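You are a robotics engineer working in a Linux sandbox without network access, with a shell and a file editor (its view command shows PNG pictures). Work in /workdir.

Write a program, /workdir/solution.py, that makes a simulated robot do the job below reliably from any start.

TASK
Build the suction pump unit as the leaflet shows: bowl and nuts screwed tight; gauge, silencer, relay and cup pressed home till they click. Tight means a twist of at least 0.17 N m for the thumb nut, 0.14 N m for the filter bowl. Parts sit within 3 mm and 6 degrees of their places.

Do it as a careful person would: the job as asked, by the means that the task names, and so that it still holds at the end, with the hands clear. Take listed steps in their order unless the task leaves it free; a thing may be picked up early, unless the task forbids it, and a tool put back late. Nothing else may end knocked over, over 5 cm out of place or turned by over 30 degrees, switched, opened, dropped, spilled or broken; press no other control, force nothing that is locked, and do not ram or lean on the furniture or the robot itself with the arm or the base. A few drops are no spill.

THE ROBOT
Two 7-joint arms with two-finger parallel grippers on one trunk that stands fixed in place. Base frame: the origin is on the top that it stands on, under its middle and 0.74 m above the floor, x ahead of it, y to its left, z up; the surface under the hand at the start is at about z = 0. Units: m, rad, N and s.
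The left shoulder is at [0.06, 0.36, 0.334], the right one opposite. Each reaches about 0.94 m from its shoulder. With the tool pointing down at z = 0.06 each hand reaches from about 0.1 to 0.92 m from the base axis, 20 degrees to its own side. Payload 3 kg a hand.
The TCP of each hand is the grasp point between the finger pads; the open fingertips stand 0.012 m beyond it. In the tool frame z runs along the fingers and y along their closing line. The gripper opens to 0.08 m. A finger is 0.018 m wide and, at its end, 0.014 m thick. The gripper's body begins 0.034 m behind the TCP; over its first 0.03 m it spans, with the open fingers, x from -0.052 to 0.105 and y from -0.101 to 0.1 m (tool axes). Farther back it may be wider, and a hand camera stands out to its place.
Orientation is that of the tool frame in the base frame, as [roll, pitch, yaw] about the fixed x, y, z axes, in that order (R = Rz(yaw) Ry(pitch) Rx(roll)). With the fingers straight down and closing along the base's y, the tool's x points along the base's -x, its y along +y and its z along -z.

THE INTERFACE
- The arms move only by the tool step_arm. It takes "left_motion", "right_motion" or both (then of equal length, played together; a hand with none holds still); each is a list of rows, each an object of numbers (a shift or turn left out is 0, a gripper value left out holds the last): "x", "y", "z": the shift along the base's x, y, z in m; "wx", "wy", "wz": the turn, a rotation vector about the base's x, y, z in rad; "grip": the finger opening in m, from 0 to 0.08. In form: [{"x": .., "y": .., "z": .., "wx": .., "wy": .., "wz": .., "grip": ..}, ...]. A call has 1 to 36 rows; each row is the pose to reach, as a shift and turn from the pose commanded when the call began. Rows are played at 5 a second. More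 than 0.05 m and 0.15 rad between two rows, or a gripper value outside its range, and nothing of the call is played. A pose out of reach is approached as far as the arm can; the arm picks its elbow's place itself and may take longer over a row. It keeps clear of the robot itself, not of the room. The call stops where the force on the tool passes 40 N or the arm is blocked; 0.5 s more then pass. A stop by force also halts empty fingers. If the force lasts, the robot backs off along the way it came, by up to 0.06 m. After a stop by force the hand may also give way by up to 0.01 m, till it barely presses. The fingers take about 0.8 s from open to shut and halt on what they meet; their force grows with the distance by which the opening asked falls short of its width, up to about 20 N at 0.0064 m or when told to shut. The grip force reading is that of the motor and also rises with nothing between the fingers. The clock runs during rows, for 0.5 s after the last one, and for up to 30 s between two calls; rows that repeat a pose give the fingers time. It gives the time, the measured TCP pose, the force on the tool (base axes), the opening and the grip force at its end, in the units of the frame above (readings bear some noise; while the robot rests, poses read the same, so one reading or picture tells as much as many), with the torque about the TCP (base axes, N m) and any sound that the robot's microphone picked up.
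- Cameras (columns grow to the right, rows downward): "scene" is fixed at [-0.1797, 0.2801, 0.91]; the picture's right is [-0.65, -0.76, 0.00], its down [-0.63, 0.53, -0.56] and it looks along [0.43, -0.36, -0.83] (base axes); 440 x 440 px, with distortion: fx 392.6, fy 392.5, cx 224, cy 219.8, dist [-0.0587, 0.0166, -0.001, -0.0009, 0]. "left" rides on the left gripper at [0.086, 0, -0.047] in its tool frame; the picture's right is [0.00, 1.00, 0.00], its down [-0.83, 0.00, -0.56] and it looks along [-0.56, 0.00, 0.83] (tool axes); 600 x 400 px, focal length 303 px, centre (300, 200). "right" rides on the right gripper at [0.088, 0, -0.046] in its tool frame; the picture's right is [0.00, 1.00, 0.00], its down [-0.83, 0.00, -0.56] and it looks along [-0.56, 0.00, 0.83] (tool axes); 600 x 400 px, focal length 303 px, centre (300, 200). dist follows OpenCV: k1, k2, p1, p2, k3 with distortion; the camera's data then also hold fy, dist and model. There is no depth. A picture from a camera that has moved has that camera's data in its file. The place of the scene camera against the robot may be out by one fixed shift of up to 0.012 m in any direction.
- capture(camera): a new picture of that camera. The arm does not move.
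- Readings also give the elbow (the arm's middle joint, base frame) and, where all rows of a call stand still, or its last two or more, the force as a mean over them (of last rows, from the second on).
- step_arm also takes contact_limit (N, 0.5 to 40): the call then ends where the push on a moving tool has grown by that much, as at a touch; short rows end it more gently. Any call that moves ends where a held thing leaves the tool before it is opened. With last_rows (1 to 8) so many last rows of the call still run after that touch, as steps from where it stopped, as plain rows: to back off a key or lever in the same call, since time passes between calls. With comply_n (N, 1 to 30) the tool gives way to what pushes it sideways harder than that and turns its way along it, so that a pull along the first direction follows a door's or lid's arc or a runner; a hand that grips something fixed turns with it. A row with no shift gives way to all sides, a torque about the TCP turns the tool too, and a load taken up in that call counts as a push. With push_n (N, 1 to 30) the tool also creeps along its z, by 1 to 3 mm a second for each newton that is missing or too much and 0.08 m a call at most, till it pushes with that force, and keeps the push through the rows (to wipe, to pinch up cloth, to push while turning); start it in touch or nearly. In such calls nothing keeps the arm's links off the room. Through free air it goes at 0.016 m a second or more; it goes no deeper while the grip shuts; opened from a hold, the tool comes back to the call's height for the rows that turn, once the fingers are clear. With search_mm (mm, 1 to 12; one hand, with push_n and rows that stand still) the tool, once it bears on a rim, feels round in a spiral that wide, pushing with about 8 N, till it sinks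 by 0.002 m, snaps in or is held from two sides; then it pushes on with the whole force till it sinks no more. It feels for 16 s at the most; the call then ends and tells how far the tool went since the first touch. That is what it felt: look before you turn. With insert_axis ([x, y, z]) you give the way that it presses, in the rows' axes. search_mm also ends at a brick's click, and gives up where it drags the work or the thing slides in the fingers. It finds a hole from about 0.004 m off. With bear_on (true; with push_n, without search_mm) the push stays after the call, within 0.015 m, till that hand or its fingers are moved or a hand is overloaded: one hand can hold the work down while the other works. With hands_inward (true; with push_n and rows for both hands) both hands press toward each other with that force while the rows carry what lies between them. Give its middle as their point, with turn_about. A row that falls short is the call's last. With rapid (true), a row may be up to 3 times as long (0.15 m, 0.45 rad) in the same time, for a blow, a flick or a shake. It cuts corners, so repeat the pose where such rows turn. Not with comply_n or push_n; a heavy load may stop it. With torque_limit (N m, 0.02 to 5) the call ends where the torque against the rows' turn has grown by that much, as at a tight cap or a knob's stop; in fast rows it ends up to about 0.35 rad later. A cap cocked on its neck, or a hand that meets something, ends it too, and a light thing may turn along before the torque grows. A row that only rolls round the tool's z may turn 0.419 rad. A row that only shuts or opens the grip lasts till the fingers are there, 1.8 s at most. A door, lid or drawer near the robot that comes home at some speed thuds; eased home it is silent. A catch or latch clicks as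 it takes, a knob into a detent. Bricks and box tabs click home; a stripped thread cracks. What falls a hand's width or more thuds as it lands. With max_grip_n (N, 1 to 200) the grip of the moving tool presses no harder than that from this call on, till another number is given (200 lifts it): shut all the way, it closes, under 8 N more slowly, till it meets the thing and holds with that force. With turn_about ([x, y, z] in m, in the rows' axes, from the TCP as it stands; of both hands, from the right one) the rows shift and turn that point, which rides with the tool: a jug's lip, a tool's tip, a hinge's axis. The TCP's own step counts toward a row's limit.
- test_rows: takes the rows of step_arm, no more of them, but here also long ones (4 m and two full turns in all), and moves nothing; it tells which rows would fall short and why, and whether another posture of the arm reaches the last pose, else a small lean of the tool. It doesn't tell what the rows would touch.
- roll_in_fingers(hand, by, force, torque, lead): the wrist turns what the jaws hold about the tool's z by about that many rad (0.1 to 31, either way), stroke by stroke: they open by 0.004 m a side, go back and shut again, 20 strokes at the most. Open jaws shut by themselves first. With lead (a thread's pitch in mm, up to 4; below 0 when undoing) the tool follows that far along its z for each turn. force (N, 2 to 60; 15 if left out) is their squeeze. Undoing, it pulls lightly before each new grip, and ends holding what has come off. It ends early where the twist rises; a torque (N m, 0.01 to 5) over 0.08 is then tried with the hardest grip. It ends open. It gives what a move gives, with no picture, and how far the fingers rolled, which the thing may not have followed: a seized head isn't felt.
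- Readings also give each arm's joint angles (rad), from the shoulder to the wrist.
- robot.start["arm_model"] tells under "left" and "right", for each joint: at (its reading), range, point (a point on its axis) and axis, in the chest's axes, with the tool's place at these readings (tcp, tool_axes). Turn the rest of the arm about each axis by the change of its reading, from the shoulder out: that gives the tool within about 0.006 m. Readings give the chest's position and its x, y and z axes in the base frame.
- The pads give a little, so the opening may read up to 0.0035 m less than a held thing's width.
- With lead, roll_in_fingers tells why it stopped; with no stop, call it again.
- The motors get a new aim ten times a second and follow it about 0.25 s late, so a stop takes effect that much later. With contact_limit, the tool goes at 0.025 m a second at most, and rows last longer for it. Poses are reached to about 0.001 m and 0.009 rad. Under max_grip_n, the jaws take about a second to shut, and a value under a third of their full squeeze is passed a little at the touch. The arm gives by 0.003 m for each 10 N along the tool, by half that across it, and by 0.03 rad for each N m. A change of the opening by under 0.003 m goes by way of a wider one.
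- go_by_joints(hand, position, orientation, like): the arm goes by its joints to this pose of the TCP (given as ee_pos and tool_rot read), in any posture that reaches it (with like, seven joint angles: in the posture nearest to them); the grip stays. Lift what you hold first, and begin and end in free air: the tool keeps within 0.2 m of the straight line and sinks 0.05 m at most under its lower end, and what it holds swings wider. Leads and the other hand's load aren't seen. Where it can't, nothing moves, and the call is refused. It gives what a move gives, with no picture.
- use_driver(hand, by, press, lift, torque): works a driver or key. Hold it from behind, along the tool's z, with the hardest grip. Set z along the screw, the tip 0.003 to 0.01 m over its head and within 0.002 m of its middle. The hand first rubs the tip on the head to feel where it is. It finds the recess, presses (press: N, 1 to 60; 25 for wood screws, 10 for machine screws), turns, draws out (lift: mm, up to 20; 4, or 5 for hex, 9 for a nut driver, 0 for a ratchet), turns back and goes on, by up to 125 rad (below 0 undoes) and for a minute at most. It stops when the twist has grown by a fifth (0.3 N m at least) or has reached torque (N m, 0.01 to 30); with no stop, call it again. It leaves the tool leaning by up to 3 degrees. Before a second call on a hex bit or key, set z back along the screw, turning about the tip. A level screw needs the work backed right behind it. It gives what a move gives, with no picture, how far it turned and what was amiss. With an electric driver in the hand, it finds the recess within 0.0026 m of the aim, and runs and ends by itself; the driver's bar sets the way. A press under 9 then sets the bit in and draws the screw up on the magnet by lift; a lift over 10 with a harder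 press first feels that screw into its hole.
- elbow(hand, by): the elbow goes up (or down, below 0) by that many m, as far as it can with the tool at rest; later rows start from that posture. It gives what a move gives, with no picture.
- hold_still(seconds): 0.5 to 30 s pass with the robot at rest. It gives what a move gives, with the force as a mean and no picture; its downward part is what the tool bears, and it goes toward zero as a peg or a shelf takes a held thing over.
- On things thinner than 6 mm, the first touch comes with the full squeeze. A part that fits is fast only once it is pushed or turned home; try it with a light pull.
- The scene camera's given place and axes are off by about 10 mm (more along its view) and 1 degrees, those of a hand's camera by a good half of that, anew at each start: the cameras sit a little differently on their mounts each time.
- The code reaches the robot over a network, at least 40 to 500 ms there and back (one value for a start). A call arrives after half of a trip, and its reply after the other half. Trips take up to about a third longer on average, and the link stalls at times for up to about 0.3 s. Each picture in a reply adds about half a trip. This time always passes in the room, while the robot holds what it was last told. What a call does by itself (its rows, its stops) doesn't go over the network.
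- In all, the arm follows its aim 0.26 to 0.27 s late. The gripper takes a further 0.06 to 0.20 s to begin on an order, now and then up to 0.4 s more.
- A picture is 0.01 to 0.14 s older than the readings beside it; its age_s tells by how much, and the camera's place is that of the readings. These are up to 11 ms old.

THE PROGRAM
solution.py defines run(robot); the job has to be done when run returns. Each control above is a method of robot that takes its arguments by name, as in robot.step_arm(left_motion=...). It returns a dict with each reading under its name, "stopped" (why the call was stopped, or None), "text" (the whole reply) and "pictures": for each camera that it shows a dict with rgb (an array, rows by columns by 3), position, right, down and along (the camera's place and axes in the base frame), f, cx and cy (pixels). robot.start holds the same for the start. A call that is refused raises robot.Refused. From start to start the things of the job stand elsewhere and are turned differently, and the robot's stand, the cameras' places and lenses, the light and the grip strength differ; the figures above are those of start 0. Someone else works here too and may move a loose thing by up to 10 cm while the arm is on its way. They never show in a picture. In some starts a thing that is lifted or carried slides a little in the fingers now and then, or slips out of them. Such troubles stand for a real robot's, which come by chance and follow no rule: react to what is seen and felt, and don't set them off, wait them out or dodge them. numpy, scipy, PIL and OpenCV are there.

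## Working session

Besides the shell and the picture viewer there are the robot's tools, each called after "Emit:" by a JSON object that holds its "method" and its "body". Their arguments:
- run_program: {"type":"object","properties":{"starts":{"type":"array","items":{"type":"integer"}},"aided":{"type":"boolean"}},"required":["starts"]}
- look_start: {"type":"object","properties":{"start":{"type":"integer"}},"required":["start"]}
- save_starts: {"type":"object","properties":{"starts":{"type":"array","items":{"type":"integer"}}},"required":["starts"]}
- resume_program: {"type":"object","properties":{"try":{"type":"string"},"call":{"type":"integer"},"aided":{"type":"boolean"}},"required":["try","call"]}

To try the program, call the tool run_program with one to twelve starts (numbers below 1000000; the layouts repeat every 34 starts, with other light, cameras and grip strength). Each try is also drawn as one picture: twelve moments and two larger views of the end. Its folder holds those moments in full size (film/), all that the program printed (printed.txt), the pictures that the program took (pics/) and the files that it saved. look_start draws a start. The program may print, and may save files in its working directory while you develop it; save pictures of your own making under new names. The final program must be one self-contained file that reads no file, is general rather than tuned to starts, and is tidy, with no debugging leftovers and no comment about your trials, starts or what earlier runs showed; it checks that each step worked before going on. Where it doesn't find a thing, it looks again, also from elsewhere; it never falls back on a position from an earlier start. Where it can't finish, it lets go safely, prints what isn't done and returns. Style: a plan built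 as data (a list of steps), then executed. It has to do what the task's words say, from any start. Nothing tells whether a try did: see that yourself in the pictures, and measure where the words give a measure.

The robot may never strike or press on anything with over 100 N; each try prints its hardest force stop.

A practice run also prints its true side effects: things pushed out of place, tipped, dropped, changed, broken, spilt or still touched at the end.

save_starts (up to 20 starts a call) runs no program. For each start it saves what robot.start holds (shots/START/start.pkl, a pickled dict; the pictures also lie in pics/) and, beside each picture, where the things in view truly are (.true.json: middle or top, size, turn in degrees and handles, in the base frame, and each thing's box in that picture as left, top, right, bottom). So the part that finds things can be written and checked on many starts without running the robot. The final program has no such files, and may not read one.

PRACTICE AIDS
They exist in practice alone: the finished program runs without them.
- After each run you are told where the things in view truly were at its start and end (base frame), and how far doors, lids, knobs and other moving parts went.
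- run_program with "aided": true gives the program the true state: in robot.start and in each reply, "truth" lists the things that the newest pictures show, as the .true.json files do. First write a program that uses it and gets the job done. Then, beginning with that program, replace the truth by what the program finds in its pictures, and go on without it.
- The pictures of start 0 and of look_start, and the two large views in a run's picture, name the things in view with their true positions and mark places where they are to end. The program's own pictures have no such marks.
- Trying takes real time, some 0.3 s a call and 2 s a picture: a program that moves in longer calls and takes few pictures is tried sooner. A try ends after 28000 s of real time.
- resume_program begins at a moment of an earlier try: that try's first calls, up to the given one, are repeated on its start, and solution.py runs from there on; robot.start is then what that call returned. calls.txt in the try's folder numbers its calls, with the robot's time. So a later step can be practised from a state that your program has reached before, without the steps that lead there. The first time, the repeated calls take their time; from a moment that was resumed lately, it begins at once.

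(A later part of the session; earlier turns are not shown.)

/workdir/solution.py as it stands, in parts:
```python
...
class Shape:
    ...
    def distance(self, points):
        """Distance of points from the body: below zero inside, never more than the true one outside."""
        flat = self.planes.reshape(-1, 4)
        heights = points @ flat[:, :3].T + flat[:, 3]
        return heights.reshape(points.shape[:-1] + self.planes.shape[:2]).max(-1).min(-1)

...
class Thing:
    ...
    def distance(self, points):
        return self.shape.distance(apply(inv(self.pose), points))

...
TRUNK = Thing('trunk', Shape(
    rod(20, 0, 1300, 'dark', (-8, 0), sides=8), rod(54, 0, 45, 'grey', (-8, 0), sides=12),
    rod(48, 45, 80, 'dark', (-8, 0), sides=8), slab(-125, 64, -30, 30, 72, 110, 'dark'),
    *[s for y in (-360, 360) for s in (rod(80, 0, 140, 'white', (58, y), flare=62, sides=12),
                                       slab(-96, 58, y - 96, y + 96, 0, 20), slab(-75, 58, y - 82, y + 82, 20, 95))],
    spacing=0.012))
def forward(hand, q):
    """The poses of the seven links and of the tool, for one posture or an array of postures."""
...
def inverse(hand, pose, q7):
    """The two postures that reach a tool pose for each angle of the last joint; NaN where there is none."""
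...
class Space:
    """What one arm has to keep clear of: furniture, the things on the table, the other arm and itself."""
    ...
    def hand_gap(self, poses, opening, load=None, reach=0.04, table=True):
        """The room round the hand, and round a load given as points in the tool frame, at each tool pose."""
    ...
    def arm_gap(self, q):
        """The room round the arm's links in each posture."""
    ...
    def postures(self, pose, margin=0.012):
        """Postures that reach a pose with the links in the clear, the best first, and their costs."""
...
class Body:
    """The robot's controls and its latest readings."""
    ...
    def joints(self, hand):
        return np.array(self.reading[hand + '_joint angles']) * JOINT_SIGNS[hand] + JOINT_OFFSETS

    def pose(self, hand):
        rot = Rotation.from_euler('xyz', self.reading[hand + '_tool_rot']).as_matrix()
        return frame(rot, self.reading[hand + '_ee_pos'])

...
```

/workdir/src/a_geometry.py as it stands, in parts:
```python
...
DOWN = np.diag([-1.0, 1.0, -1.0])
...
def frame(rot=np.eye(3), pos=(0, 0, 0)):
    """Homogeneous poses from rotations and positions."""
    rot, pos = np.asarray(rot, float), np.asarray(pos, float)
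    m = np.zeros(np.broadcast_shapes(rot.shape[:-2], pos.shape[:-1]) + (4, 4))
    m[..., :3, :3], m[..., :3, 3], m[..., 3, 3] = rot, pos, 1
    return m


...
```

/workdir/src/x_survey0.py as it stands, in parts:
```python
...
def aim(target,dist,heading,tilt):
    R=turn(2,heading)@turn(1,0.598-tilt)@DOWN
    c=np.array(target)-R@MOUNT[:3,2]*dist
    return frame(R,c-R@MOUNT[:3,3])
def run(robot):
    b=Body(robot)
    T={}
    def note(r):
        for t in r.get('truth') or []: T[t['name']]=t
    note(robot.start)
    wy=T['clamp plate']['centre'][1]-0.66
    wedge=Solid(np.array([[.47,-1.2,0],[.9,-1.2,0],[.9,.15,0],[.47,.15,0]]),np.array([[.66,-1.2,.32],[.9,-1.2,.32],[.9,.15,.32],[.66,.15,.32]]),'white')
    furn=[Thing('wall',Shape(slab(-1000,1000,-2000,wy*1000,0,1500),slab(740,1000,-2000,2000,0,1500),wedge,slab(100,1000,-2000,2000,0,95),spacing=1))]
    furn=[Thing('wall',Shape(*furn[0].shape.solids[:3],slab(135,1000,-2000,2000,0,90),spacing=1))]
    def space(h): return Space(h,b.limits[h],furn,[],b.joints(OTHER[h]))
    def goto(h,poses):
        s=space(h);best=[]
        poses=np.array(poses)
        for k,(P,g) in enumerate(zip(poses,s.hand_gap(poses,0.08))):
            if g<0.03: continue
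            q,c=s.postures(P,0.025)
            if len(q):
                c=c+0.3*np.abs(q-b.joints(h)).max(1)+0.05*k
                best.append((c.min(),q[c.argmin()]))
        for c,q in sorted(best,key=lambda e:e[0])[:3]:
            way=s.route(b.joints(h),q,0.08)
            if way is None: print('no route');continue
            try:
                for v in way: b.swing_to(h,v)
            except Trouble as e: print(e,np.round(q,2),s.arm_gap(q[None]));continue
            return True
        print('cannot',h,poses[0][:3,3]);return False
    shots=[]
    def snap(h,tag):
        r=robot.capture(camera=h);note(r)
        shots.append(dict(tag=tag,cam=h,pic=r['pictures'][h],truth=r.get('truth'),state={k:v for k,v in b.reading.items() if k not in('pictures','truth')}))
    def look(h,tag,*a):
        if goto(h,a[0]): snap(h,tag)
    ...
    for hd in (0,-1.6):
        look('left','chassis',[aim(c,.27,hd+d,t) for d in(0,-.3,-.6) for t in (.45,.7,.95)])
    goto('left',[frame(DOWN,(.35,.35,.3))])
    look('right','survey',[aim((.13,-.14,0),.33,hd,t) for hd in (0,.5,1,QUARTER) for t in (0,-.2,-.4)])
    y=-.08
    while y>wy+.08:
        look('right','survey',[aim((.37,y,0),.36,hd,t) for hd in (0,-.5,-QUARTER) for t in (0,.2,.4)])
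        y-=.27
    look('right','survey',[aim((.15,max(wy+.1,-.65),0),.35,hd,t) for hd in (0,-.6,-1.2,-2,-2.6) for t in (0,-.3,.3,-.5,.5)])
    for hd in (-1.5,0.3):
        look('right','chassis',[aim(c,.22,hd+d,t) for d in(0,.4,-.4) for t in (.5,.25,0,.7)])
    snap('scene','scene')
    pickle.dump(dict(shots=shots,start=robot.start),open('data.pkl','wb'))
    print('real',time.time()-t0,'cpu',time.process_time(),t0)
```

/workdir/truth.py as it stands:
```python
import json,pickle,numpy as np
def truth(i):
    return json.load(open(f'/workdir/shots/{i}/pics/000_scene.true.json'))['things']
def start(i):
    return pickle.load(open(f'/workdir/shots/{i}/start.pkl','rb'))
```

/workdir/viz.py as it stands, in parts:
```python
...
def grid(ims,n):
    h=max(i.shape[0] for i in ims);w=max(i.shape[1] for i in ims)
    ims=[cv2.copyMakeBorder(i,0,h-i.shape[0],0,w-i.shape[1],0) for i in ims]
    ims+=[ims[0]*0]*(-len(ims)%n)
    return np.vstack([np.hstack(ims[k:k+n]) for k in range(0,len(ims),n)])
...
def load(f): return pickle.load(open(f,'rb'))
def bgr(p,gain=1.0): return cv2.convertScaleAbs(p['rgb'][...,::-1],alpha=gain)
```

```bash
cd /workdir; cat > t1.py <<'E'
from solution import *
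from truth import *
np.set_printoptions(precision=3,suppress=True,linewidth=200)
class R: start=start(0)
b=Body(R)
s=Space('left',b.limits['left'],[],[],b.joints('right'))
print(s.hand_gap(b.pose('left')[None],.08), s.arm_gap(b.joints('left')[None]))
q=b.joints('left');print(q,forward('left',q)[7],inverse('left',forward('left',q)[7],q[6]))
print(s.postures(b.pose('left')))
print(TRUNK.shape.planes[3],TRUNK.distance(np.array([[.5,0,.3]])))
E
python t1.py
```

```text
[0.04] [0.215]
[-0.297 -0.229 -0.129 -2.269 -0.033  2.042 -0.408] [[-1.    -0.    -0.     0.493]
 [-0.     1.    -0.     0.16 ]
 [ 0.    -0.    -1.     0.353]
 [ 0.     0.     0.     1.   ]] [[-0.442  2.317  3.139 -2.269 -3.109  0.048 -0.408]
 [ 2.699 -2.317 -0.002 -2.269 -3.109  0.048 -0.408]
 [ 2.845  0.229  3.013 -2.269 -0.033  2.042 -0.408]
 [-0.297 -0.229 -0.129 -2.269 -0.033  2.042 -0.408]]
(array([[-0.297, -0.229, -0.128, -2.269, -0.032,  2.042, -0.407],
       [-0.613, -0.23 ,  0.17 , -2.269,  0.044,  2.042, -0.467],
       [-0.002, -0.247, -0.405, -2.268, -0.108,  2.037, -0.347],
       [-0.902, -0.252,  0.441, -2.268,  0.12 ,  2.036, -0.527],
       [ 0.24 , -0.283, -0.629, -2.266, -0.184,  2.028, -0.287],
       [-1.136, -0.289,  0.656, -2.265,  0.196,  2.026, -0.587],
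       [ 0.428, -0.331, -0.797, -2.262, -0.26 ,  2.013, -0.227],
       [-1.317, -0.339,  0.817, -2.262,  0.272,  2.01 , -0.647],
       [ 0.572, -0.389, -0.919, -2.258, -0.336,  1.992, -0.167],
       [ 0.686, -0.453, -1.009, -2.252, -0.413,  1.965, -0.107],
       [-1.456, -0.398,  0.934, -2.257,  0.348,  1.988, -0.707],
       [ 0.778, -0.525, -1.075, -2.245, -0.49 ,  1.932, -0.047],
       [-1.566, -0.463,  1.02 , -2.251,  0.425,  1.961, -0.767],
       [ 0.856, -0.603, -1.122, -2.237, -0.568,  1.892,  0.013],
       [-1.656, -0.536,  1.083, -2.243,  0.502,  1.926, -0.827],
       [ 0.925, -0.687, -1.156, -2.227, -0.647,  1.843,  0.073],
       [-1.732, -0.615,  1.128, -2.235,  0.58 ,  1.885, -0.887],
       [-1.8  , -0.701,  1.159, -2.226,  0.659,  1.835, -0.947],
       [-1.862, -0.795,  1.179, -2.216,  0.74 ,  1.775, -1.007],
       [-1.922, -0.899,  1.188, -2.204,  0.822,  1.704, -1.067],
       [-1.983, -1.014,  1.186, -2.192,  0.907,  1.619, -1.127],
       [-2.047, -1.144,  1.172, -2.179,  0.997,  1.517, -1.187],
       [-2.12 , -1.292,  1.142, -2.165,  1.094,  1.392, -1.247],
       [-2.211, -1.467,  1.088, -2.15 ,  1.203,  1.234, -1.307],
       [ 0.987, -0.78 , -1.177, -2.217, -0.727,  1.785,  0.133],
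       [ 1.279,  0.795, -1.962, -2.216,  0.74 ,  1.775, -1.007],
       [ 1.219,  0.899, -1.953, -2.204,  0.822,  1.704, -1.067],
       [ 1.342,  0.701, -1.982, -2.226,  0.659,  1.835, -0.947],
       [ 1.159,  1.014, -1.956, -2.192,  0.907,  1.619, -1.127],
       [ 1.409,  0.615, -2.014, -2.235,  0.58 ,  1.885, -0.887],
       [ 1.095,  1.144, -1.97 , -2.179,  0.997,  1.517, -1.187],
       [ 1.486,  0.536, -2.059, -2.243,  0.502,  1.926, -0.827],
       [ 1.047, -0.882, -1.188, -2.206, -0.809,  1.716,  0.193],
       [-2.154,  0.78 ,  1.965, -2.217, -0.727,  1.785,  0.133],
       [-2.094,  0.882,  1.954, -2.206, -0.809,  1.716,  0.193]]), array([0.009, 0.022, 0.052, 0.088, 0.126, 0.177, 0.206, 0.267, 0.281, 0.345, 0.348, 0.401, 0.419, 0.448, 0.478, 0.489, 0.53 , 0.575, 0.613, 0.647, 0.676, 0.701, 0.721, 0.771, 0.798, 1.297, 1.302,
       1.307, 1.324, 1.334, 1.363, 1.383, 1.553, 1.651, 2.374]))
[[ 0.    -1.     0.    -0.03 ]
 [ 1.     0.     0.    -0.064]
 [ 0.     1.    -0.    -0.03 ]
 [-1.     0.     0.    -0.125]
 [ 0.     0.    -1.     0.072]
 [ 0.     0.     1.    -0.11 ]
 [ 0.     0.     0.    -1.   ]
 [ 0.     0.     0.    -1.   ]
 [ 0.     0.     0.    -1.   ]
 [ 0.     0.     0.    -1.   ]
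 [ 0.     0.     0.    -1.   ]
 [ 0.     0.     0.    -1.   ]
 [ 0.     0.     0.    -1.   ]
 [ 0.     0.     0.    -1.   ]] [0.425]
```

```bash
cd /workdir; sed -i 's/slab(135,1000,-2000,2000,0,90)/slab(180,1000,-2000,2000,0,90)/' src/x_survey0.py; sed -i "s/print('real',time.time()-t0,'cpu',time.process_time(),t0)/print('real %.0f cpu %.0f'%(time.time()-t0,time.process_time()),t0%10000)/" src/x_survey0.py; cat src/a_geometry.py src/c_arms.py src/e_body.py src/x_survey0.py > solution.py; cat > t1.py <<'E'
from solution import *
from truth import *
import os
class R:
    class Refused(Exception): pass
    def __init__(s,i):
        s.start=start(i);s.start['truth']=truth(i);s.r=dict(s.start);s.t=0
    def go_by_joints(s,hand,position,orientation,like):
        s.t+=.9+1.38*np.abs(np.array(like)-s.r[hand+'_joint angles']).max()
        s.r=dict(s.r);s.r[hand+'_joint angles']=like;s.r[hand+'_ee_pos']=position;s.r[hand+'_tool_rot']=orientation;return s.r
    def capture(s,camera): return dict(pictures={camera:None})
rs=[R(i) for i in (0,1,9,15)]
os.chdir('/tmp')
for r in rs: run(r);print(r.t)
E
python t1.py
```

```text
cannot right [ 0.19574749 -0.432       0.26263067]
real 2 cpu 3 7978.037961959839
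24.159593685125948
cannot right [ 0.19574749 -0.485       0.26263067]
real 2 cpu 5 7979.6474277973175
23.129770782130464
cannot right [ 0.19574749 -0.48        0.26263067]
real 2 cpu 6 7981.345201730728
21.92813602554525
cannot left [ 0.27175427 -0.57        0.2043369 ]
cannot left [ 0.31111676 -0.53177058  0.2043369 ]
real 2 cpu 8 7983.104506254196
24.707737261852827
```

```bash
cd /workdir; python - <<'E'
s=open('src/x_survey0.py').read()
s=s.replace("""for hd in (0,-.6,-1.2,-2,-2.6) for t in (0,-.3,.3,-.5,.5)])""","""for hd in (0,-.6,-1.2,-2,-2.6,-2.9,3.14,2.8) for t in (0,-.3,.3,.6,.8)])""")
s=s.replace("""    snap('scene','scene')""","""    snap('scene','scene')
    for t in ALL.values():
        if t['size'][0]<.13 and 'plug' not in t['name'] and t['centre'][1]<-.05:
            look('right','close '+t['name'],[aim(t['centre'],d,hd,.6) for d in (.2,.24) for hd in (0,-.7,.7,-1.5,1.5,2.3,-2.3,3.14)])
    goto('right',[frame(DOWN,(.35,-.35,.3))])
    for t in ALL.values():
        if t['size'][0]<.13 and 'plug' not in t['name'] and t['centre'][1]>=-.05:
            look('left','close '+t['name'],[aim(t['centre'],d,hd,.6) for d in (.2,.24) for hd in (0,-.7,.7,-1.5,1.5,2.3,-2.3,3.14)])""")
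s=s.replace("""    T={}
""","""    T={};ALL={}
""").replace("""T[t['name']]=t""","""T[t['name']]=t;ALL[t['name'],tuple(t['centre'])]=t""").replace("ALL.values()","list(ALL.values())")
s=s.replace("print('cannot',h,poses[0][:3,3])","print('cannot',h,poses[0][:3,3].round(2))")
open('src/x_survey0.py','w').write(s)
E
cat src/a_geometry.py src/c_arms.py src/e_body.py src/x_survey0.py > solution.py; python t1.py
```

```text
cannot right [ 0.2  -0.43  0.26]
cannot right [ 0.14 -0.45  0.13]
no route
no route
cannot left [0.23 0.28 0.13]
real 10 cpu 11 8006.843533992767
72.90958454844889
real 4 cpu 15 8016.724280357361
68.12045955597934
cannot right [ 0.44 -0.5   0.13]
cannot right [ 0.14 -0.44  0.14]
real 4 cpu 19 8021.2158203125
92.60785888848648
cannot left [ 0.27 -0.57  0.2 ]
cannot left [ 0.31 -0.53  0.2 ]
real 5 cpu 24 8025.2412984371185
70.1132481491589
```

Emit:
{"method": "run_program", "body": {"starts": [0,1,3,5,8,9,11,14,15,21,26,30], "aided": true}}

```text
start 0: the program crashed; ended at 60 s after 40 calls; force stops 0; side effects: none; picture: runs/008_start0/film.png
truly, at the start (base frame, m): pump chassis middle [0.261, -0.126, 0.041], turned -86.0 degrees; rubber pad middle [0.021, 0.151, 0.006], turned 150.0 degrees; vacuum pump middle [0.106, 0.16, 0.03], turned -146.0 degrees; clamp plate middle [0.385, 0.128, 0.023], turned -88.0 degrees; filter element middle [0.366, -0.443, 0.009], turned -2.0 degrees; valve coil middle [0.292, -0.369, 0.023], turned 57.0 degrees; thumb nut middle [0.325, 0.113, 0.015], turned -98.0 degrees; thumb nut middle [0.28, 0.083, 0.015], turned 155.0 degrees; thumb nut middle [0.256, 0.277, 0.007], turned -77.0 degrees; filter bowl middle [0.109, -0.144, 0.024], turned -139.0 degrees; vacuum gauge middle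 [0.418, -0.301, 0.014], turned -41.0 degrees; bronze silencer middle [0.168, -0.449, 0.008], turned 123.0 degrees; relay middle [0.422, -0.102, 0.016], turned 37.0 degrees; suction cup middle [0.387, -0.497, 0.014], turned -135.0 degrees; leaflet middle [0.596, -0.185, 0.154], turned -88.0 degrees; small parts board middle [0.285, -0.345, 0.014], turned -90.0 degrees
truly, at the end (base frame, m): pump chassis middle [0.261, -0.126, 0.041], turned -86.0 degrees; rubber pad middle [0.021, 0.151, 0.006], turned 150.0 degrees; vacuum pump middle [0.106, 0.16, 0.03], turned -146.0 degrees; clamp plate middle [0.385, 0.128, 0.023], turned -88.0 degrees; filter element middle [0.366, -0.443, 0.009], turned -2.0 degrees; valve coil middle [0.292, -0.369, 0.023], turned 57.0 degrees; thumb nut middle [0.325, 0.113, 0.015], turned -98.0 degrees; thumb nut middle [0.28, 0.083, 0.015], turned 155.0 degrees; filter bowl middle [0.109, -0.144, 0.024], turned -139.0 degrees; vacuum gauge middle [0.418, -0.301, 0.014], turned -41.0 degrees; bronze silencer middle [0.168, -0.449, 0.008], turned 123.0 degrees; relay middle [0.422, -0.102, 0.016], turned 37.0 degrees; suction cup middle [0.387, -0.497, 0.014], turned -135.0 degrees; small parts board middle [0.285, -0.345, 0.014], turned -90.0 degrees; red plug middle [0.36, 0.324, 0.008], turned -90.0 degrees; red plug middle [0.36, 0.396, 0.008], turned -90.0 degrees
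cannot right [ 0.2  -0.43  0.26]
cannot right [ 0.14 -0.45  0.13]
Traceback (most recent call last):
  File "solution.py", line 575, in run
    if t['size'][0]<.13 and 'plug' not in t['name'] and t['centre'][1]<-.05:
       ~^^^^^^^^
KeyError: 'size'

start 1: the program crashed; ended at 63 s after 40 calls; force stops 0; side effects: none; picture: runs/008_start1/film.png
truly, at the start (base frame, m): pump chassis middle [0.275, -0.19, 0.041], turned 8.0 degrees; rubber pad middle [0.394, 0.218, 0.006], turned 83.0 degrees; vacuum pump middle [0.435, -0.041, 0.035], turned 118.0 degrees; clamp plate middle [0.44, 0.075, 0.023], turned -89.0 degrees; filter element middle [0.459, -0.289, 0.015], turned -77.0 degrees; thumb nut middle [0.47, -0.198, 0.007], turned 173.0 degrees; thumb nut middle [0.278, 0.027, 0.015], turned 141.0 degrees; thumb nut middle [0.119, -0.022, 0.007], turned -149.0 degrees; filter bowl middle [0.253, -0.351, 0.032], turned 63.0 degrees; vacuum gauge middle [0.439, -0.481, 0.021], turned -54.0 degrees; bronze silencer middle [0.426, -0.541, 0.008], turned 13.0 degrees; relay middle [0.285, 0.116, 0.024], turned -160.0 degrees; suction cup middle [0.35, -0.491, 0.014], turned -147.0 degrees; leaflet middle [0.645, -0.212, 0.154], turned -84.0 degrees; small parts board middle [0.335, -0.395, 0.014], turned -90.0 degrees; large parts board middle [0.355, 0.074, 0.01], turned -89.0 degrees
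truly, at the end (base frame, m): pump chassis middle [0.275, -0.19, 0.041], turned 8.0 degrees; rubber pad middle [0.394, 0.218, 0.006], turned 83.0 degrees; vacuum pump middle [0.435, -0.041, 0.035], turned 118.0 degrees; clamp plate middle [0.44, 0.075, 0.023], turned -89.0 degrees; filter element middle [0.459, -0.289, 0.015], turned -77.0 degrees; valve coil middle [0.14, -0.435, 0.015], turned -36.0 degrees; thumb nut middle [0.47, -0.198, 0.007], turned 173.0 degrees; thumb nut middle [0.278, 0.027, 0.015], turned 141.0 degrees; thumb nut middle [0.119, -0.022, 0.007], turned -149.0 degrees; filter bowl middle [0.253, -0.351, 0.032], turned 63.0 degrees; vacuum gauge middle [0.439, -0.481, 0.021], turned -54.0 degrees; bronze silencer middle [0.426, -0.541, 0.008], turned 13.0 degrees; relay middle [0.285, 0.116, 0.024], turned -160.0 degrees; suction cup middle [0.35, -0.491, 0.014], turned -147.0 degrees; small parts board middle [0.335, -0.395, 0.014], turned -90.0 degrees; red plug middle [0.41, 0.346, 0.008], turned -90.0 degrees
cannot right [ 0.11 -0.44  0.13]
Traceback (most recent call last):
  File "solution.py", line 575, in run
    if t['size'][0]<.13 and 'plug' not in t['name'] and t['centre'][1]<-.05:
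       ~^^^^^^^^
KeyError: 'size'

start 3: the program crashed; ended at 87 s after 60 calls; force stops 0; side effects: none; picture: runs/008_start3/film.png
truly, at the start (base frame, m): pump chassis middle [0.314, -0.363, 0.041], turned -94.0 degrees; rubber pad middle [0.121, -0.181, 0.006], turned -126.0 degrees; vacuum pump middle [0.097, -0.222, 0.03], turned 109.0 degrees; clamp plate middle [0.43, -0.12, 0.023], turned -90.0 degrees; filter element middle [0.519, -0.664, 0.015], turned -97.0 degrees; valve coil middle [0.4, -0.712, 0.015], turned -57.0 degrees; thumb nut middle [0.433, -0.012, 0.01], turned 92.0 degrees; thumb nut middle [0.105, -0.057, 0.007], turned 12.0 degrees; thumb nut middle [0.329, -0.028, 0.015], turned -155.0 degrees; filter bowl middle [0.106, -0.63, 0.024], turned 172.0 degrees; vacuum gauge middle [0.163, -0.507, 0.021], turned -41.0 degrees; bronze silencer middle [0.47, -0.333, 0.022], turned -58.0 degrees; relay middle [0.312, 0.027, 0.016], turned 121.0 degrees; suction cup middle [0.131, -0.691, 0.014], turned 169.0 degrees; small parts board middle [0.335, -0.595, 0.014], turned -90.0 degrees; red plug middle [0.41, 0.074, 0.008], turned -90.0 degrees
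truly, at the end (base frame, m): pump chassis middle [0.314, -0.363, 0.041], turned -94.0 degrees; rubber pad middle [0.121, -0.181, 0.006], turned -126.0 degrees; vacuum pump middle [0.097, -0.222, 0.03], turned 109.0 degrees; clamp plate middle [0.43, -0.12, 0.023], turned -90.0 degrees; filter element middle [0.519, -0.664, 0.015], turned -97.0 degrees; valve coil middle [0.4, -0.712, 0.015], turned -57.0 degrees; thumb nut middle [0.433, -0.012, 0.01], turned 92.0 degrees; thumb nut middle [0.105, -0.057, 0.007], turned 12.0 degrees; thumb nut middle [0.329, -0.028, 0.015], turned -155.0 degrees; filter bowl middle [0.106, -0.63, 0.024], turned 172.0 degrees; vacuum gauge middle [0.163, -0.507, 0.021], turned -41.0 degrees; bronze silencer middle [0.47, -0.333, 0.022], turned -58.0 degrees; relay middle [0.312, 0.027, 0.016], turned 121.0 degrees; suction cup middle [0.131, -0.691, 0.014], turned 169.0 degrees; small parts board middle [0.335, -0.595, 0.014], turned -90.0 degrees; yellow plug middle [0.41, 0.286, 0.008], turned -90.0 degrees
cannot left [ 0.28 -0.36  0.2 ]
cannot right [ 0.49 -0.66  0.13]
go_by_joints was refused: it found no way there; nothing moved [-0.23 -1.43 -1.48 -2.92 -1.45  1.69 -2.76] [0.06]
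go_by_joints was refused: it found no way there; nothing moved [-0.42 -1.22 -1.43 -2.95 -1.36  1.89 -1.32] [0.05647917]
go_by_joints was refused: it found no way there; nothing moved [-0.57 -1.47 -1.33 -2.99 -1.31  1.63 -0.72] [0.0544306]
cannot right [ 0.08 -0.63  0.14]
Traceback (most recent call last):
  File "solution.py", line 575, in run
    if t['size'][0]<.13 and 'plug' not in t['name'] and t['centre'][1]<-.05:
       ~^^^^^^^^
KeyError: 'size'

start 5: the program crashed; ended at 53 s after 39 calls; force stops 0; side effects: none; picture: runs/008_start5/film.png
truly, at the start (base frame, m): pump chassis middle [0.243, -0.174, 0.041], turned -91.0 degrees; rubber pad middle [0.213, -0.009, 0.013], turned 56.0 degrees; clamp plate middle [0.43, 0.08, 0.023], turned -90.0 degrees; filter element middle [0.403, -0.237, 0.015], turned 71.0 degrees; valve coil middle [0.492, -0.446, 0.015], turned -168.0 degrees; thumb nut middle [0.331, 0.163, 0.015], turned 161.0 degrees; thumb nut middle [0.38, -0.004, 0.015], turned -174.0 degrees; thumb nut middle [0.121, 0.001, 0.007], turned 97.0 degrees; filter bowl middle [0.43, -0.504, 0.017], turned -8.0 degrees; vacuum gauge middle [0.444, -0.17, 0.021], turned 120.0 degrees; bronze silencer middle [0.298, -0.517, 0.022], turned -14.0 degrees; relay middle [0.318, 0.102, 0.024], turned -31.0 degrees; suction cup middle [0.365, -0.373, 0.022], turned -78.0 degrees; leaflet middle [0.643, -0.07, 0.154], turned -84.0 degrees; small parts board middle [0.335, -0.395, 0.014], turned -90.0 degrees; red plug middle [0.41, 0.274, 0.008], turned -90.0 degrees
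truly, at the end (base frame, m): pump chassis middle [0.243, -0.174, 0.041], turned -91.0 degrees; rubber pad middle [0.213, -0.009, 0.013], turned 56.0 degrees; clamp plate middle [0.43, 0.08, 0.023], turned -90.0 degrees; filter element middle [0.403, -0.237, 0.015], turned 71.0 degrees; valve coil middle [0.492, -0.446, 0.015], turned -168.0 degrees; thumb nut middle [0.331, 0.163, 0.015], turned 161.0 degrees; thumb nut middle [0.38, -0.004, 0.015], turned -174.0 degrees; thumb nut middle [0.121, 0.001, 0.007], turned 97.0 degrees; filter bowl middle [0.43, -0.504, 0.017], turned -8.0 degrees; vacuum gauge middle [0.444, -0.17, 0.021], turned 120.0 degrees; bronze silencer middle [0.298, -0.517, 0.022], turned -14.0 degrees; relay middle [0.318, 0.102, 0.024], turned -31.0 degrees; suction cup middle [0.365, -0.373, 0.022], turned -78.0 degrees; small parts board middle [0.335, -0.395, 0.014], turned -90.0 degrees; red lead middle [0.293, 0.31, 0.003]; red plug middle [0.41, 0.274, 0.008], turned -90.0 degrees
cannot right [ 0.27 -0.52  0.14]
Traceback (most recent call last):
  File "solution.py", line 575, in run
    if t['size'][0]<.13 and 'plug' not in t['name'] and t['centre'][1]<-.05:
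       ~^^^^^^^^
KeyError: 'size'

start 8: the program crashed; ended at 68 s after 46 calls; force stops 0; side effects: none; picture: runs/008_start8/film.png
truly, at the start (base frame, m): pump chassis middle [0.302, -0.265, 0.041], turned -93.0 degrees; rubber pad middle [0.107, 0.077, 0.011], turned -53.0 degrees; vacuum pump middle [0.107, 0.007, 0.034], turned 151.0 degrees; clamp plate middle [0.342, 0.0, 0.023], turned -85.0 degrees; filter element middle [0.182, -0.22, 0.015], turned -126.0 degrees; valve coil middle [0.321, -0.599, 0.013], turned 14.0 degrees; thumb nut middle [0.227, -0.099, 0.015], turned 121.0 degrees; thumb nut middle [0.432, -0.182, 0.007], turned 114.0 degrees; thumb nut middle [0.175, 0.035, 0.015], turned 36.0 degrees; filter bowl middle [0.165, -0.543, 0.024], turned 52.0 degrees; vacuum gauge middle [0.432, -0.62, 0.021], turned 79.0 degrees; bronze silencer middle [0.414, -0.4, 0.022], turned -145.0 degrees; relay middle [0.135, -0.203, 0.016], turned 151.0 degrees; suction cup middle [0.325, -0.486, 0.022], turned 40.0 degrees; leaflet middle [0.644, -0.242, 0.154], turned -94.0 degrees; small parts board middle [0.335, -0.495, 0.014], turned -90.0 degrees
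truly, at the end (base frame, m): pump chassis middle [0.302, -0.265, 0.041], turned -93.0 degrees; rubber pad middle [0.107, 0.077, 0.011], turned -53.0 degrees; vacuum pump middle [0.107, 0.007, 0.034], turned 151.0 degrees; clamp plate middle [0.342, 0.0, 0.023], turned -85.0 degrees; filter element middle [0.182, -0.22, 0.015], turned -126.0 degrees; valve coil middle [0.321, -0.599, 0.013], turned 14.0 degrees; thumb nut middle [0.227, -0.099, 0.015], turned 121.0 degrees; thumb nut middle [0.432, -0.182, 0.007], turned 114.0 degrees; thumb nut middle [0.175, 0.035, 0.015], turned 36.0 degrees; filter bowl middle [0.165, -0.543, 0.024], turned 52.0 degrees; vacuum gauge middle [0.432, -0.62, 0.021], turned 79.0 degrees; bronze silencer middle [0.414, -0.4, 0.022], turned -145.0 degrees; relay middle [0.135, -0.203, 0.016], turned 151.0 degrees; suction cup middle [0.325, -0.486, 0.022], turned 40.0 degrees; small parts board middle [0.335, -0.495, 0.014], turned -90.0 degrees; yellow plug middle [0.41, 0.314, 0.008], turned -90.0 degrees
cannot left [ 0.26 -0.26  0.2 ]
cannot right [ 0.14 -0.54  0.14]
Traceback (most recent call last):
  File "solution.py", line 575, in run
    if t['size'][0]<.13 and 'plug' not in t['name'] and t['centre'][1]<-.05:
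       ~^^^^^^^^
KeyError: 'size'

start 9: the program crashed; ended at 77 s after 47 calls; force stops 0; side effects: none; picture: runs/008_start9/film.png
truly, at the start (base frame, m): pump chassis middle [0.306, -0.165, 0.041], turned -87.0 degrees; rubber pad middle [0.17, 0.049, 0.006], turned -66.0 degrees; vacuum pump middle [0.201, 0.221, 0.03], turned -103.0 degrees; clamp plate middle [0.43, 0.08, 0.023], turned -90.0 degrees; filter element middle [0.462, -0.499, 0.015], turned -41.0 degrees; valve coil middle [0.394, -0.51, 0.015], turned 24.0 degrees; thumb nut middle [0.478, -0.075, 0.007], turned -123.0 degrees; thumb nut middle [0.535, 0.14, 0.007], turned -170.0 degrees; thumb nut middle [0.172, -0.2, 0.007], turned -28.0 degrees; filter bowl middle [0.468, -0.341, 0.024], turned 162.0 degrees; vacuum gauge middle [0.177, -0.135, 0.021], turned -154.0 degrees; bronze silencer middle [0.168, -0.441, 0.022], turned 27.0 degrees; relay middle [0.47, -0.225, 0.016], turned 5.0 degrees; suction cup middle [0.216, -0.33, 0.022], turned 28.0 degrees; leaflet middle [0.631, -0.263, 0.154], turned -93.0 degrees; large parts board middle [0.345, 0.08, 0.01], turned -90.0 degrees
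truly, at the end (base frame, m): pump chassis middle [0.306, -0.165, 0.041], turned -87.0 degrees; rubber pad middle [0.17, 0.049, 0.006], turned -66.0 degrees; vacuum pump middle [0.201, 0.221, 0.03], turned -103.0 degrees; clamp plate middle [0.43, 0.08, 0.023], turned -90.0 degrees; filter element middle [0.462, -0.499, 0.015], turned -41.0 degrees; valve coil middle [0.394, -0.51, 0.015], turned 24.0 degrees; thumb nut middle [0.478, -0.075, 0.007], turned -123.0 degrees; thumb nut middle [0.172, -0.2, 0.007], turned -28.0 degrees; filter bowl middle [0.468, -0.341, 0.024], turned 162.0 degrees; vacuum gauge middle [0.177, -0.135, 0.021], turned -154.0 degrees; bronze silencer middle [0.168, -0.441, 0.022], turned 27.0 degrees; relay middle [0.47, -0.225, 0.016], turned 5.0 degrees; suction cup middle [0.216, -0.33, 0.022], turned 28.0 degrees; small parts board middle [0.29, -0.397, 0.014], turned -90.0 degrees; leaflet middle [0.631, -0.263, 0.154], turned -93.0 degrees; large parts board middle [0.345, 0.08, 0.01], turned -90.0 degrees
cannot right [ 0.44 -0.5   0.13]
cannot right [ 0.14 -0.44  0.14]
Traceback (most recent call last):
  File "solution.py", line 575, in run
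    if t['size'][0]<.13 and 'plug' not in t['name'] and t['centre'][1]<-.05:
       ~^^^^^^^^
KeyError: 'size'

start 11: the program crashed; ended at 73 s after 42 calls; force stops 0; side effects: none; picture: runs/008_start11/film.png
truly, at the start (base frame, m): pump chassis middle [0.299, -0.18, 0.041], turned 175.0 degrees; rubber pad middle [0.077, 0.149, 0.006], turned 19.0 degrees; vacuum pump middle [0.343, 0.101, 0.038], turned 14.0 degrees; clamp plate middle [0.43, 0.08, 0.023], turned -90.0 degrees; valve coil middle [0.163, -0.427, 0.015], turned 27.0 degrees; thumb nut middle [0.105, -0.015, 0.007], turned -28.0 degrees; thumb nut middle [0.441, 0.187, 0.01], turned 120.0 degrees; thumb nut middle [0.228, 0.088, 0.015], turned 159.0 degrees; filter bowl middle [0.335, -0.529, 0.024], turned 0.0 degrees; vacuum gauge middle [0.497, -0.313, 0.021], turned -87.0 degrees; bronze silencer middle [0.276, -0.376, 0.016], turned -91.0 degrees; relay middle [0.293, -0.06, 0.016], turned -107.0 degrees; suction cup middle [0.405, -0.499, 0.014], turned -66.0 degrees; leaflet middle [0.643, -0.142, 0.154], turned -92.0 degrees; small parts board middle [0.358, -0.376, 0.014], turned -84.0 degrees; large parts board middle [0.345, 0.08, 0.01], turned -90.0 degrees
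truly, at the end (base frame, m): pump chassis middle [0.299, -0.18, 0.041], turned 175.0 degrees; rubber pad middle [0.077, 0.149, 0.006], turned 19.0 degrees; filter element middle [0.183, -0.357, 0.015], turned 92.0 degrees; valve coil middle [0.163, -0.427, 0.015], turned 27.0 degrees; thumb nut middle [0.105, -0.015, 0.007], turned -28.0 degrees; thumb nut middle [0.228, 0.088, 0.015], turned 159.0 degrees; filter bowl middle [0.335, -0.529, 0.024], turned 0.0 degrees; vacuum gauge middle [0.497, -0.313, 0.021], turned -87.0 degrees; bronze silencer middle [0.276, -0.376, 0.016], turned -91.0 degrees; relay middle [0.293, -0.06, 0.016], turned -107.0 degrees; suction cup middle [0.405, -0.499, 0.014], turned -66.0 degrees; small parts board middle [0.358, -0.376, 0.014], turned -84.0 degrees; large parts board middle [0.345, 0.08, 0.01], turned -90.0 degrees; leaflet middle [0.643, -0.142, 0.154], turned -92.0 degrees
cannot right [ 0.14 -0.43  0.13]
Traceback (most recent call last):
  File "solution.py", line 575, in run
    if t['size'][0]<.13 and 'plug' not in t['name'] and t['centre'][1]<-.05:
       ~^^^^^^^^
KeyError: 'size'

start 14: the program crashed; ended at 72 s after 43 calls; force stops 0; side effects: none; picture: runs/008_start14/film.png
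truly, at the start (base frame, m): pump chassis middle [0.31, -0.27, 0.041], turned -90.0 degrees; rubber pad middle [0.455, 0.088, 0.012], turned 98.0 degrees; vacuum pump middle [0.148, -0.117, 0.03], turned 32.0 degrees; clamp plate middle [0.43, -0.02, 0.023], turned -90.0 degrees; filter element middle [0.505, -0.49, 0.015], turned -108.0 degrees; thumb nut middle [0.376, 0.08, 0.015], turned 66.0 degrees; thumb nut middle [0.371, -0.132, 0.011], turned -3.0 degrees; thumb nut middle [0.444, -0.191, 0.007], turned 162.0 degrees; filter bowl middle [0.29, -0.517, 0.032], turned -25.0 degrees; vacuum gauge middle [0.187, -0.439, 0.021], turned -162.0 degrees; bronze silencer middle [0.33, -0.569, 0.016], turned -146.0 degrees; relay middle [0.189, -0.297, 0.016], turned -154.0 degrees; suction cup middle [0.495, -0.523, 0.011], turned -7.0 degrees; small parts board middle [0.335, -0.495, 0.014], turned -90.0 degrees; leaflet middle [0.651, -0.303, 0.154], turned -88.0 degrees; large parts board middle [0.345, -0.019, 0.01], turned -90.0 degrees
truly, at the end (base frame, m): pump chassis middle [0.31, -0.27, 0.041], turned -90.0 degrees; rubber pad middle [0.455, 0.088, 0.012], turned 98.0 degrees; vacuum pump middle [0.148, -0.117, 0.03], turned 32.0 degrees; clamp plate middle [0.43, -0.02, 0.023], turned -90.0 degrees; filter element middle [0.505, -0.49, 0.015], turned -108.0 degrees; valve coil middle [0.092, -0.531, 0.015], turned -156.0 degrees; thumb nut middle [0.376, 0.08, 0.015], turned 66.0 degrees; thumb nut middle [0.371, -0.132, 0.011], turned -3.0 degrees; thumb nut middle [0.444, -0.191, 0.007], turned 162.0 degrees; filter bowl middle [0.29, -0.517, 0.032], turned -25.0 degrees; vacuum gauge middle [0.187, -0.439, 0.021], turned -162.0 degrees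; bronze silencer middle [0.33, -0.569, 0.016], turned -146.0 degrees; relay middle [0.189, -0.297, 0.016], turned -154.0 degrees; suction cup middle [0.495, -0.523, 0.011], turned -7.0 degrees; small parts board middle [0.335, -0.495, 0.014], turned -90.0 degrees; leaflet middle [0.651, -0.303, 0.154], turned -88.0 degrees
cannot left [ 0.27 -0.27  0.2 ]
cannot right [ 0.16 -0.3   0.13]
Traceback (most recent call last):
  File "solution.py", line 575, in run
    if t['size'][0]<.13 and 'plug' not in t['name'] and t['centre'][1]<-.05:
       ~^^^^^^^^
KeyError: 'size'

start 15: the program crashed; ended at 78 s after 56 calls; force stops 0; side effects: none; picture: runs/008_start15/film.png
truly, at the start (base frame, m): pump chassis middle [0.31, -0.57, 0.041], turned -90.0 degrees; vacuum pump middle [0.367, -0.328, 0.038], turned 38.0 degrees; clamp plate middle [0.43, -0.32, 0.023], turned -90.0 degrees; filter element middle [0.159, -0.921, 0.015], turned 10.0 degrees; valve coil middle [0.157, -0.791, 0.015], turned 52.0 degrees; thumb nut middle [0.435, -0.17, 0.007], turned 35.0 degrees; thumb nut middle [0.408, -0.416, 0.015], turned -131.0 degrees; thumb nut middle [0.296, -0.262, 0.015], turned 165.0 degrees; filter bowl middle [0.177, -0.596, 0.024], turned 156.0 degrees; vacuum gauge middle [0.182, -0.508, 0.021], turned 158.0 degrees; bronze silencer middle [0.407, -0.697, 0.022], turned 0.0 degrees; relay middle [0.457, -0.592, 0.016], turned 146.0 degrees; suction cup middle [0.42, -0.906, 0.014], turned -59.0 degrees; red plug middle [0.41, -0.054, 0.008], turned -90.0 degrees; yellow plug middle [0.41, 0.014, 0.008], turned -90.0 degrees; red plug middle [0.41, -0.126, 0.008], turned -90.0 degrees
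truly, at the end (base frame, m): pump chassis middle [0.31, -0.57, 0.041], turned -90.0 degrees; filter element middle [0.159, -0.921, 0.015], turned 10.0 degrees; valve coil middle [0.157, -0.791, 0.015], turned 52.0 degrees; thumb nut middle [0.408, -0.416, 0.015], turned -131.0 degrees; filter bowl middle [0.177, -0.596, 0.024], turned 156.0 degrees; vacuum gauge middle [0.182, -0.508, 0.021], turned 158.0 degrees; bronze silencer middle [0.407, -0.697, 0.022], turned 0.0 degrees; suction cup middle [0.42, -0.906, 0.014], turned -59.0 degrees; small parts board middle [0.335, -0.795, 0.014], turned -90.0 degrees; leaflet middle [0.621, -0.694, 0.154], turned -89.0 degrees; yellow plug middle [0.41, 0.086, 0.008], turned -90.0 degrees; yellow lead middle [0.293, 0.05, 0.003]; yellow plug middle [0.41, 0.014, 0.008], turned -90.0 degrees
cannot left [ 0.27 -0.57  0.2 ]
cannot left [ 0.31 -0.53  0.2 ]
go_by_joints was refused: it found no way there; nothing moved [ 1.46 -1.44 -1.39 -2.9  -1.37  1.66 -1.92] [0.06]
Traceback (most recent call last):
  File "solution.py", line 575, in run
    if t['size'][0]<.13 and 'plug' not in t['name'] and t['centre'][1]<-.05:
       ~^^^^^^^^
KeyError: 'size'

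start 21: the program crashed; ended at 103 s after 55 calls; force stops 0; side effects: none; picture: runs/008_start21/film.png
truly, at the start (base frame, m): pump chassis middle [0.31, -0.47, 0.041], turned -90.0 degrees; rubber pad middle [0.097, -0.197, 0.006], turned 64.0 degrees; vacuum pump middle [0.195, -0.224, 0.034], turned 35.0 degrees; clamp plate middle [0.43, -0.22, 0.023], turned -90.0 degrees; filter element middle [0.107, -0.764, 0.023], turned 54.0 degrees; valve coil middle [0.449, -0.633, 0.015], turned 164.0 degrees; thumb nut middle [0.291, -0.248, 0.015], turned -77.0 degrees; thumb nut middle [0.432, -0.327, 0.011], turned 174.0 degrees; thumb nut middle [0.193, -0.415, 0.007], turned -166.0 degrees; filter bowl middle [0.1, -0.678, 0.032], turned 95.0 degrees; vacuum gauge middle [0.454, -0.416, 0.021], turned 45.0 degrees; bronze silencer middle [0.098, -0.723, 0.016], turned -118.0 degrees; relay middle [0.294, -0.084, 0.016], turned -87.0 degrees; suction cup middle [0.189, -0.478, 0.014], turned 177.0 degrees; small parts board middle [0.204, -0.697, 0.014], turned -83.0 degrees; red plug middle [0.41, -0.026, 0.008], turned -90.0 degrees
truly, at the end (base frame, m): pump chassis middle [0.31, -0.47, 0.041], turned -90.0 degrees; rubber pad middle [0.097, -0.197, 0.006], turned 64.0 degrees; vacuum pump middle [0.195, -0.224, 0.034], turned 35.0 degrees; clamp plate middle [0.43, -0.22, 0.023], turned -90.0 degrees; filter element middle [0.107, -0.764, 0.023], turned 54.0 degrees; valve coil middle [0.449, -0.633, 0.015], turned 164.0 degrees; thumb nut middle [0.291, -0.248, 0.015], turned -77.0 degrees; thumb nut middle [0.432, -0.327, 0.011], turned 174.0 degrees; thumb nut middle [0.193, -0.415, 0.007], turned -166.0 degrees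; filter bowl middle [0.1, -0.678, 0.032], turned 95.0 degrees; vacuum gauge middle [0.454, -0.416, 0.021], turned 45.0 degrees; bronze silencer middle [0.098, -0.723, 0.016], turned -118.0 degrees; relay middle [0.294, -0.084, 0.016], turned -87.0 degrees; suction cup middle [0.189, -0.478, 0.014], turned 177.0 degrees; small parts board middle [0.204, -0.697, 0.014], turned -83.0 degrees; large parts board middle [0.345, -0.22, 0.01], turned -90.0 degrees
cannot left [ 0.27 -0.47  0.2 ]
cannot left [ 0.31 -0.43  0.2 ]
cannot right [ 0.17 -0.42  0.13]
Traceback (most recent call last):
  File "solution.py", line 575, in run
    if t['size'][0]<.13 and 'plug' not in t['name'] and t['centre'][1]<-.05:
       ~^^^^^^^^
KeyError: 'size'

start 26: the program crashed; ended at 113 s after 70 calls; force stops 0; side effects: none; picture: runs/008_start26/film.png
truly, at the start (base frame, m): pump chassis middle [0.262, -0.337, 0.041], turned 166.0 degrees; rubber pad middle [0.14, -0.076, 0.006], turned 51.0 degrees; vacuum pump middle [0.356, -0.165, 0.038], turned -102.0 degrees; clamp plate middle [0.43, -0.12, 0.023], turned -90.0 degrees; filter element middle [0.058, -0.493, 0.015], turned -4.0 degrees; valve coil middle [0.47, -0.432, 0.015], turned 76.0 degrees; thumb nut middle [0.084, -0.121, 0.007], turned -5.0 degrees; thumb nut middle [0.459, -0.021, 0.015], turned -109.0 degrees; thumb nut middle [0.251, -0.066, 0.015], turned -132.0 degrees; filter bowl middle [0.253, -0.548, 0.032], turned 123.0 degrees; vacuum gauge middle [0.173, -0.657, 0.021], turned -9.0 degrees; bronze silencer middle [0.458, -0.559, 0.022], turned 60.0 degrees; relay middle [0.461, -0.312, 0.016], turned -71.0 degrees; suction cup middle [0.392, -0.744, 0.014], turned -162.0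 degrees; red plug middle [0.41, 0.074, 0.008], turned -90.0 degrees; large parts board middle [0.345, -0.12, 0.01], turned -90.0 degrees
truly, at the end (base frame, m): pump chassis middle [0.262, -0.337, 0.041], turned 166.0 degrees; rubber pad middle [0.14, -0.076, 0.006], turned 51.0 degrees; vacuum pump middle [0.356, -0.165, 0.038], turned -102.0 degrees; filter element middle [0.058, -0.493, 0.015], turned -4.0 degrees; valve coil middle [0.47, -0.432, 0.015], turned 76.0 degrees; thumb nut middle [0.084, -0.121, 0.007], turned -5.0 degrees; thumb nut middle [0.251, -0.066, 0.015], turned -132.0 degrees; filter bowl middle [0.253, -0.548, 0.032], turned 123.0 degrees; vacuum gauge middle [0.173, -0.657, 0.021], turned -9.0 degrees; bronze silencer middle [0.458, -0.559, 0.022], turned 60.0 degrees; relay middle [0.461, -0.312, 0.016], turned -71.0 degrees; suction cup middle [0.392, -0.744, 0.014], turned -162.0 degrees; small parts board middle [0.335, -0.595, 0.014], turned -90.0 degrees; red lead middle [0.293, 0.11, 0.003]; leaflet middle [0.626, -0.335, 0.154], turned -91.0 degrees
cannot left [ 0.22 -0.34  0.2 ]
cannot right [ 0.03 -0.49  0.13]
go_by_joints was refused: it found no way there; nothing moved [ 2.52 -1.16 -1.34 -2.95 -1.26  1.93 -2.46] [0.03478096]
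go_by_joints was refused: it found no way there; nothing moved [-0.17 -1.11 -1.43 -2.93 -1.33  1.99  0.3 ] [0.06]
Traceback (most recent call last):
  File "solution.py", line 575, in run
    if t['size'][0]<.13 and 'plug' not in t['name'] and t['centre'][1]<-.05:
       ~^^^^^^^^
KeyError: 'size'

start 30: the program crashed; ended at 65 s after 37 calls; force stops 0; side effects: none; picture: runs/008_start30/film.png
truly, at the start (base frame, m): pump chassis middle [0.252, -0.169, 0.041], turned -150.0 degrees; rubber pad middle [0.418, 0.198, 0.012], turned 57.0 degrees; vacuum pump middle [0.454, -0.184, 0.03], turned -111.0 degrees; clamp plate middle [0.434, 0.086, 0.023], turned -88.0 degrees; filter element middle [0.494, -0.282, 0.015], turned 82.0 degrees; thumb nut middle [0.435, -0.003, 0.015], turned -178.0 degrees; thumb nut middle [0.138, 0.081, 0.007], turned -142.0 degrees; filter bowl middle [0.408, -0.499, 0.017], turned 172.0 degrees; vacuum gauge middle [0.235, -0.352, 0.021], turned -6.0 degrees; relay middle [0.49, 0.161, 0.019], turned 15.0 degrees; suction cup middle [0.366, -0.552, 0.014], turned -77.0 degrees; leaflet middle [0.65, -0.197, 0.154], turned -89.0 degrees; small parts board middle [0.356, -0.387, 0.014], turned -91.0 degrees; red plug middle [0.41, 0.274, 0.008], turned -90.0 degrees; red plug middle [0.41, 0.346, 0.008], turned -90.0 degrees; large parts board middle [0.349, 0.083, 0.01], turned -88.0 degrees
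truly, at the end (base frame, m): pump chassis middle [0.252, -0.169, 0.041], turned -150.0 degrees; rubber pad middle [0.418, 0.198, 0.012], turned 57.0 degrees; vacuum pump middle [0.454, -0.184, 0.03], turned -111.0 degrees; clamp plate middle [0.434, 0.086, 0.023], turned -88.0 degrees; filter element middle [0.494, -0.282, 0.015], turned 82.0 degrees; valve coil middle [0.219, -0.512, 0.015], turned 115.0 degrees; thumb nut middle [0.138, 0.081, 0.007], turned -142.0 degrees; filter bowl middle [0.408, -0.499, 0.017], turned 172.0 degrees; vacuum gauge middle [0.235, -0.352, 0.021], turned -6.0 degrees; bronze silencer middle [0.287, -0.505, 0.022], turned -177.0 degrees; relay middle [0.49, 0.161, 0.019], turned 15.0 degrees; suction cup middle [0.366, -0.552, 0.014], turned -77.0 degrees; small parts board middle [0.356, -0.387, 0.014], turned -91.0 degrees; red plug middle [0.41, 0.346, 0.008], turned -90.0 degrees; yellow plug middle [0.41, 0.414, 0.008], turned -90.0 degrees; red lead middle [0.293, 0.31, 0.003]
cannot right [ 0.34 -0.55  0.13]
Traceback (most recent call last):
  File "solution.py", line 575, in run
    if t['size'][0]<.13 and 'plug' not in t['name'] and t['centre'][1]<-.05:
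       ~^^^^^^^^
KeyError: 'size'
```

```bash
cd /workdir; du -sh runs/008_start0; df -h /workdir | tail -1
```

```text
8.8M	runs/008_start0
/dev/vda        252G  1.7G   80G   3% /
```

```bash
cd /workdir; ls runs/008_start5 runs/008_start5/pics | tr '\n' ' '; cat runs/008_start5/pics/002_left.json; cat >> viz.py <<'E'
import json,os
def runpics(d,cams=('left','right')):
    out=[]
    for f in sorted(glob.glob(f'/workdir/runs/{d}/pics/*.png')):
        n=os.path.basename(f)[:-4];cam=n.split('_')[1]
        if cam not in cams: continue
        p={k:(np.array(v) if isinstance(v,list) else v) for k,v in json.load(open(f[:-4]+'.json')).items()}
        p['rgb']=cv2.imread(f)[...,::-1].copy();p['cam']=cam;p['n']=int(n.split('_')[0]);out.append(p)
    return out
E
python - <<'E'
from viz import *
P=runpics('008_start5')[2:14]
cv2.imwrite('pics/a.png',grid([bgr(p)[::-1,::-1] for p in P],3))
E
```

```text
runs/008_start5: calls.txt film film.png pics printed.txt solution.py  runs/008_start5/pics: 000_left.json 000_left.png 000_right.json 000_right.png 000_scene.json 000_scene.png 002_left.json 002_left.png 004_right.json 004_right.png 007_left.json 007_left.png 009_left.json 009_left.png 011_left.json 011_left.png 015_right.json 015_right.png 017_right.json 017_right.png 020_right.json 020_right.png 024_right.json 024_right.png 028_right.json 028_right.png 032_right.json 032_right.png 033_scene.json 033_scene.png 036_right.json 036_right.png 039_right.json 039_right.png 041_right.json 041_right.png 045_right.json 045_right.png 047_right.json 047_right.png {"position": [0.3177, 0.1996, 0.3564], "right": [0.0007, 1.0, -0.0041], "down": [0.9891, -0.0001, 0.1469], "along": [0.1469, -0.0041, -0.9891], "f": 302.7, "cx": 300.0, "cy": 200.0, "age_s": 0.027}
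```

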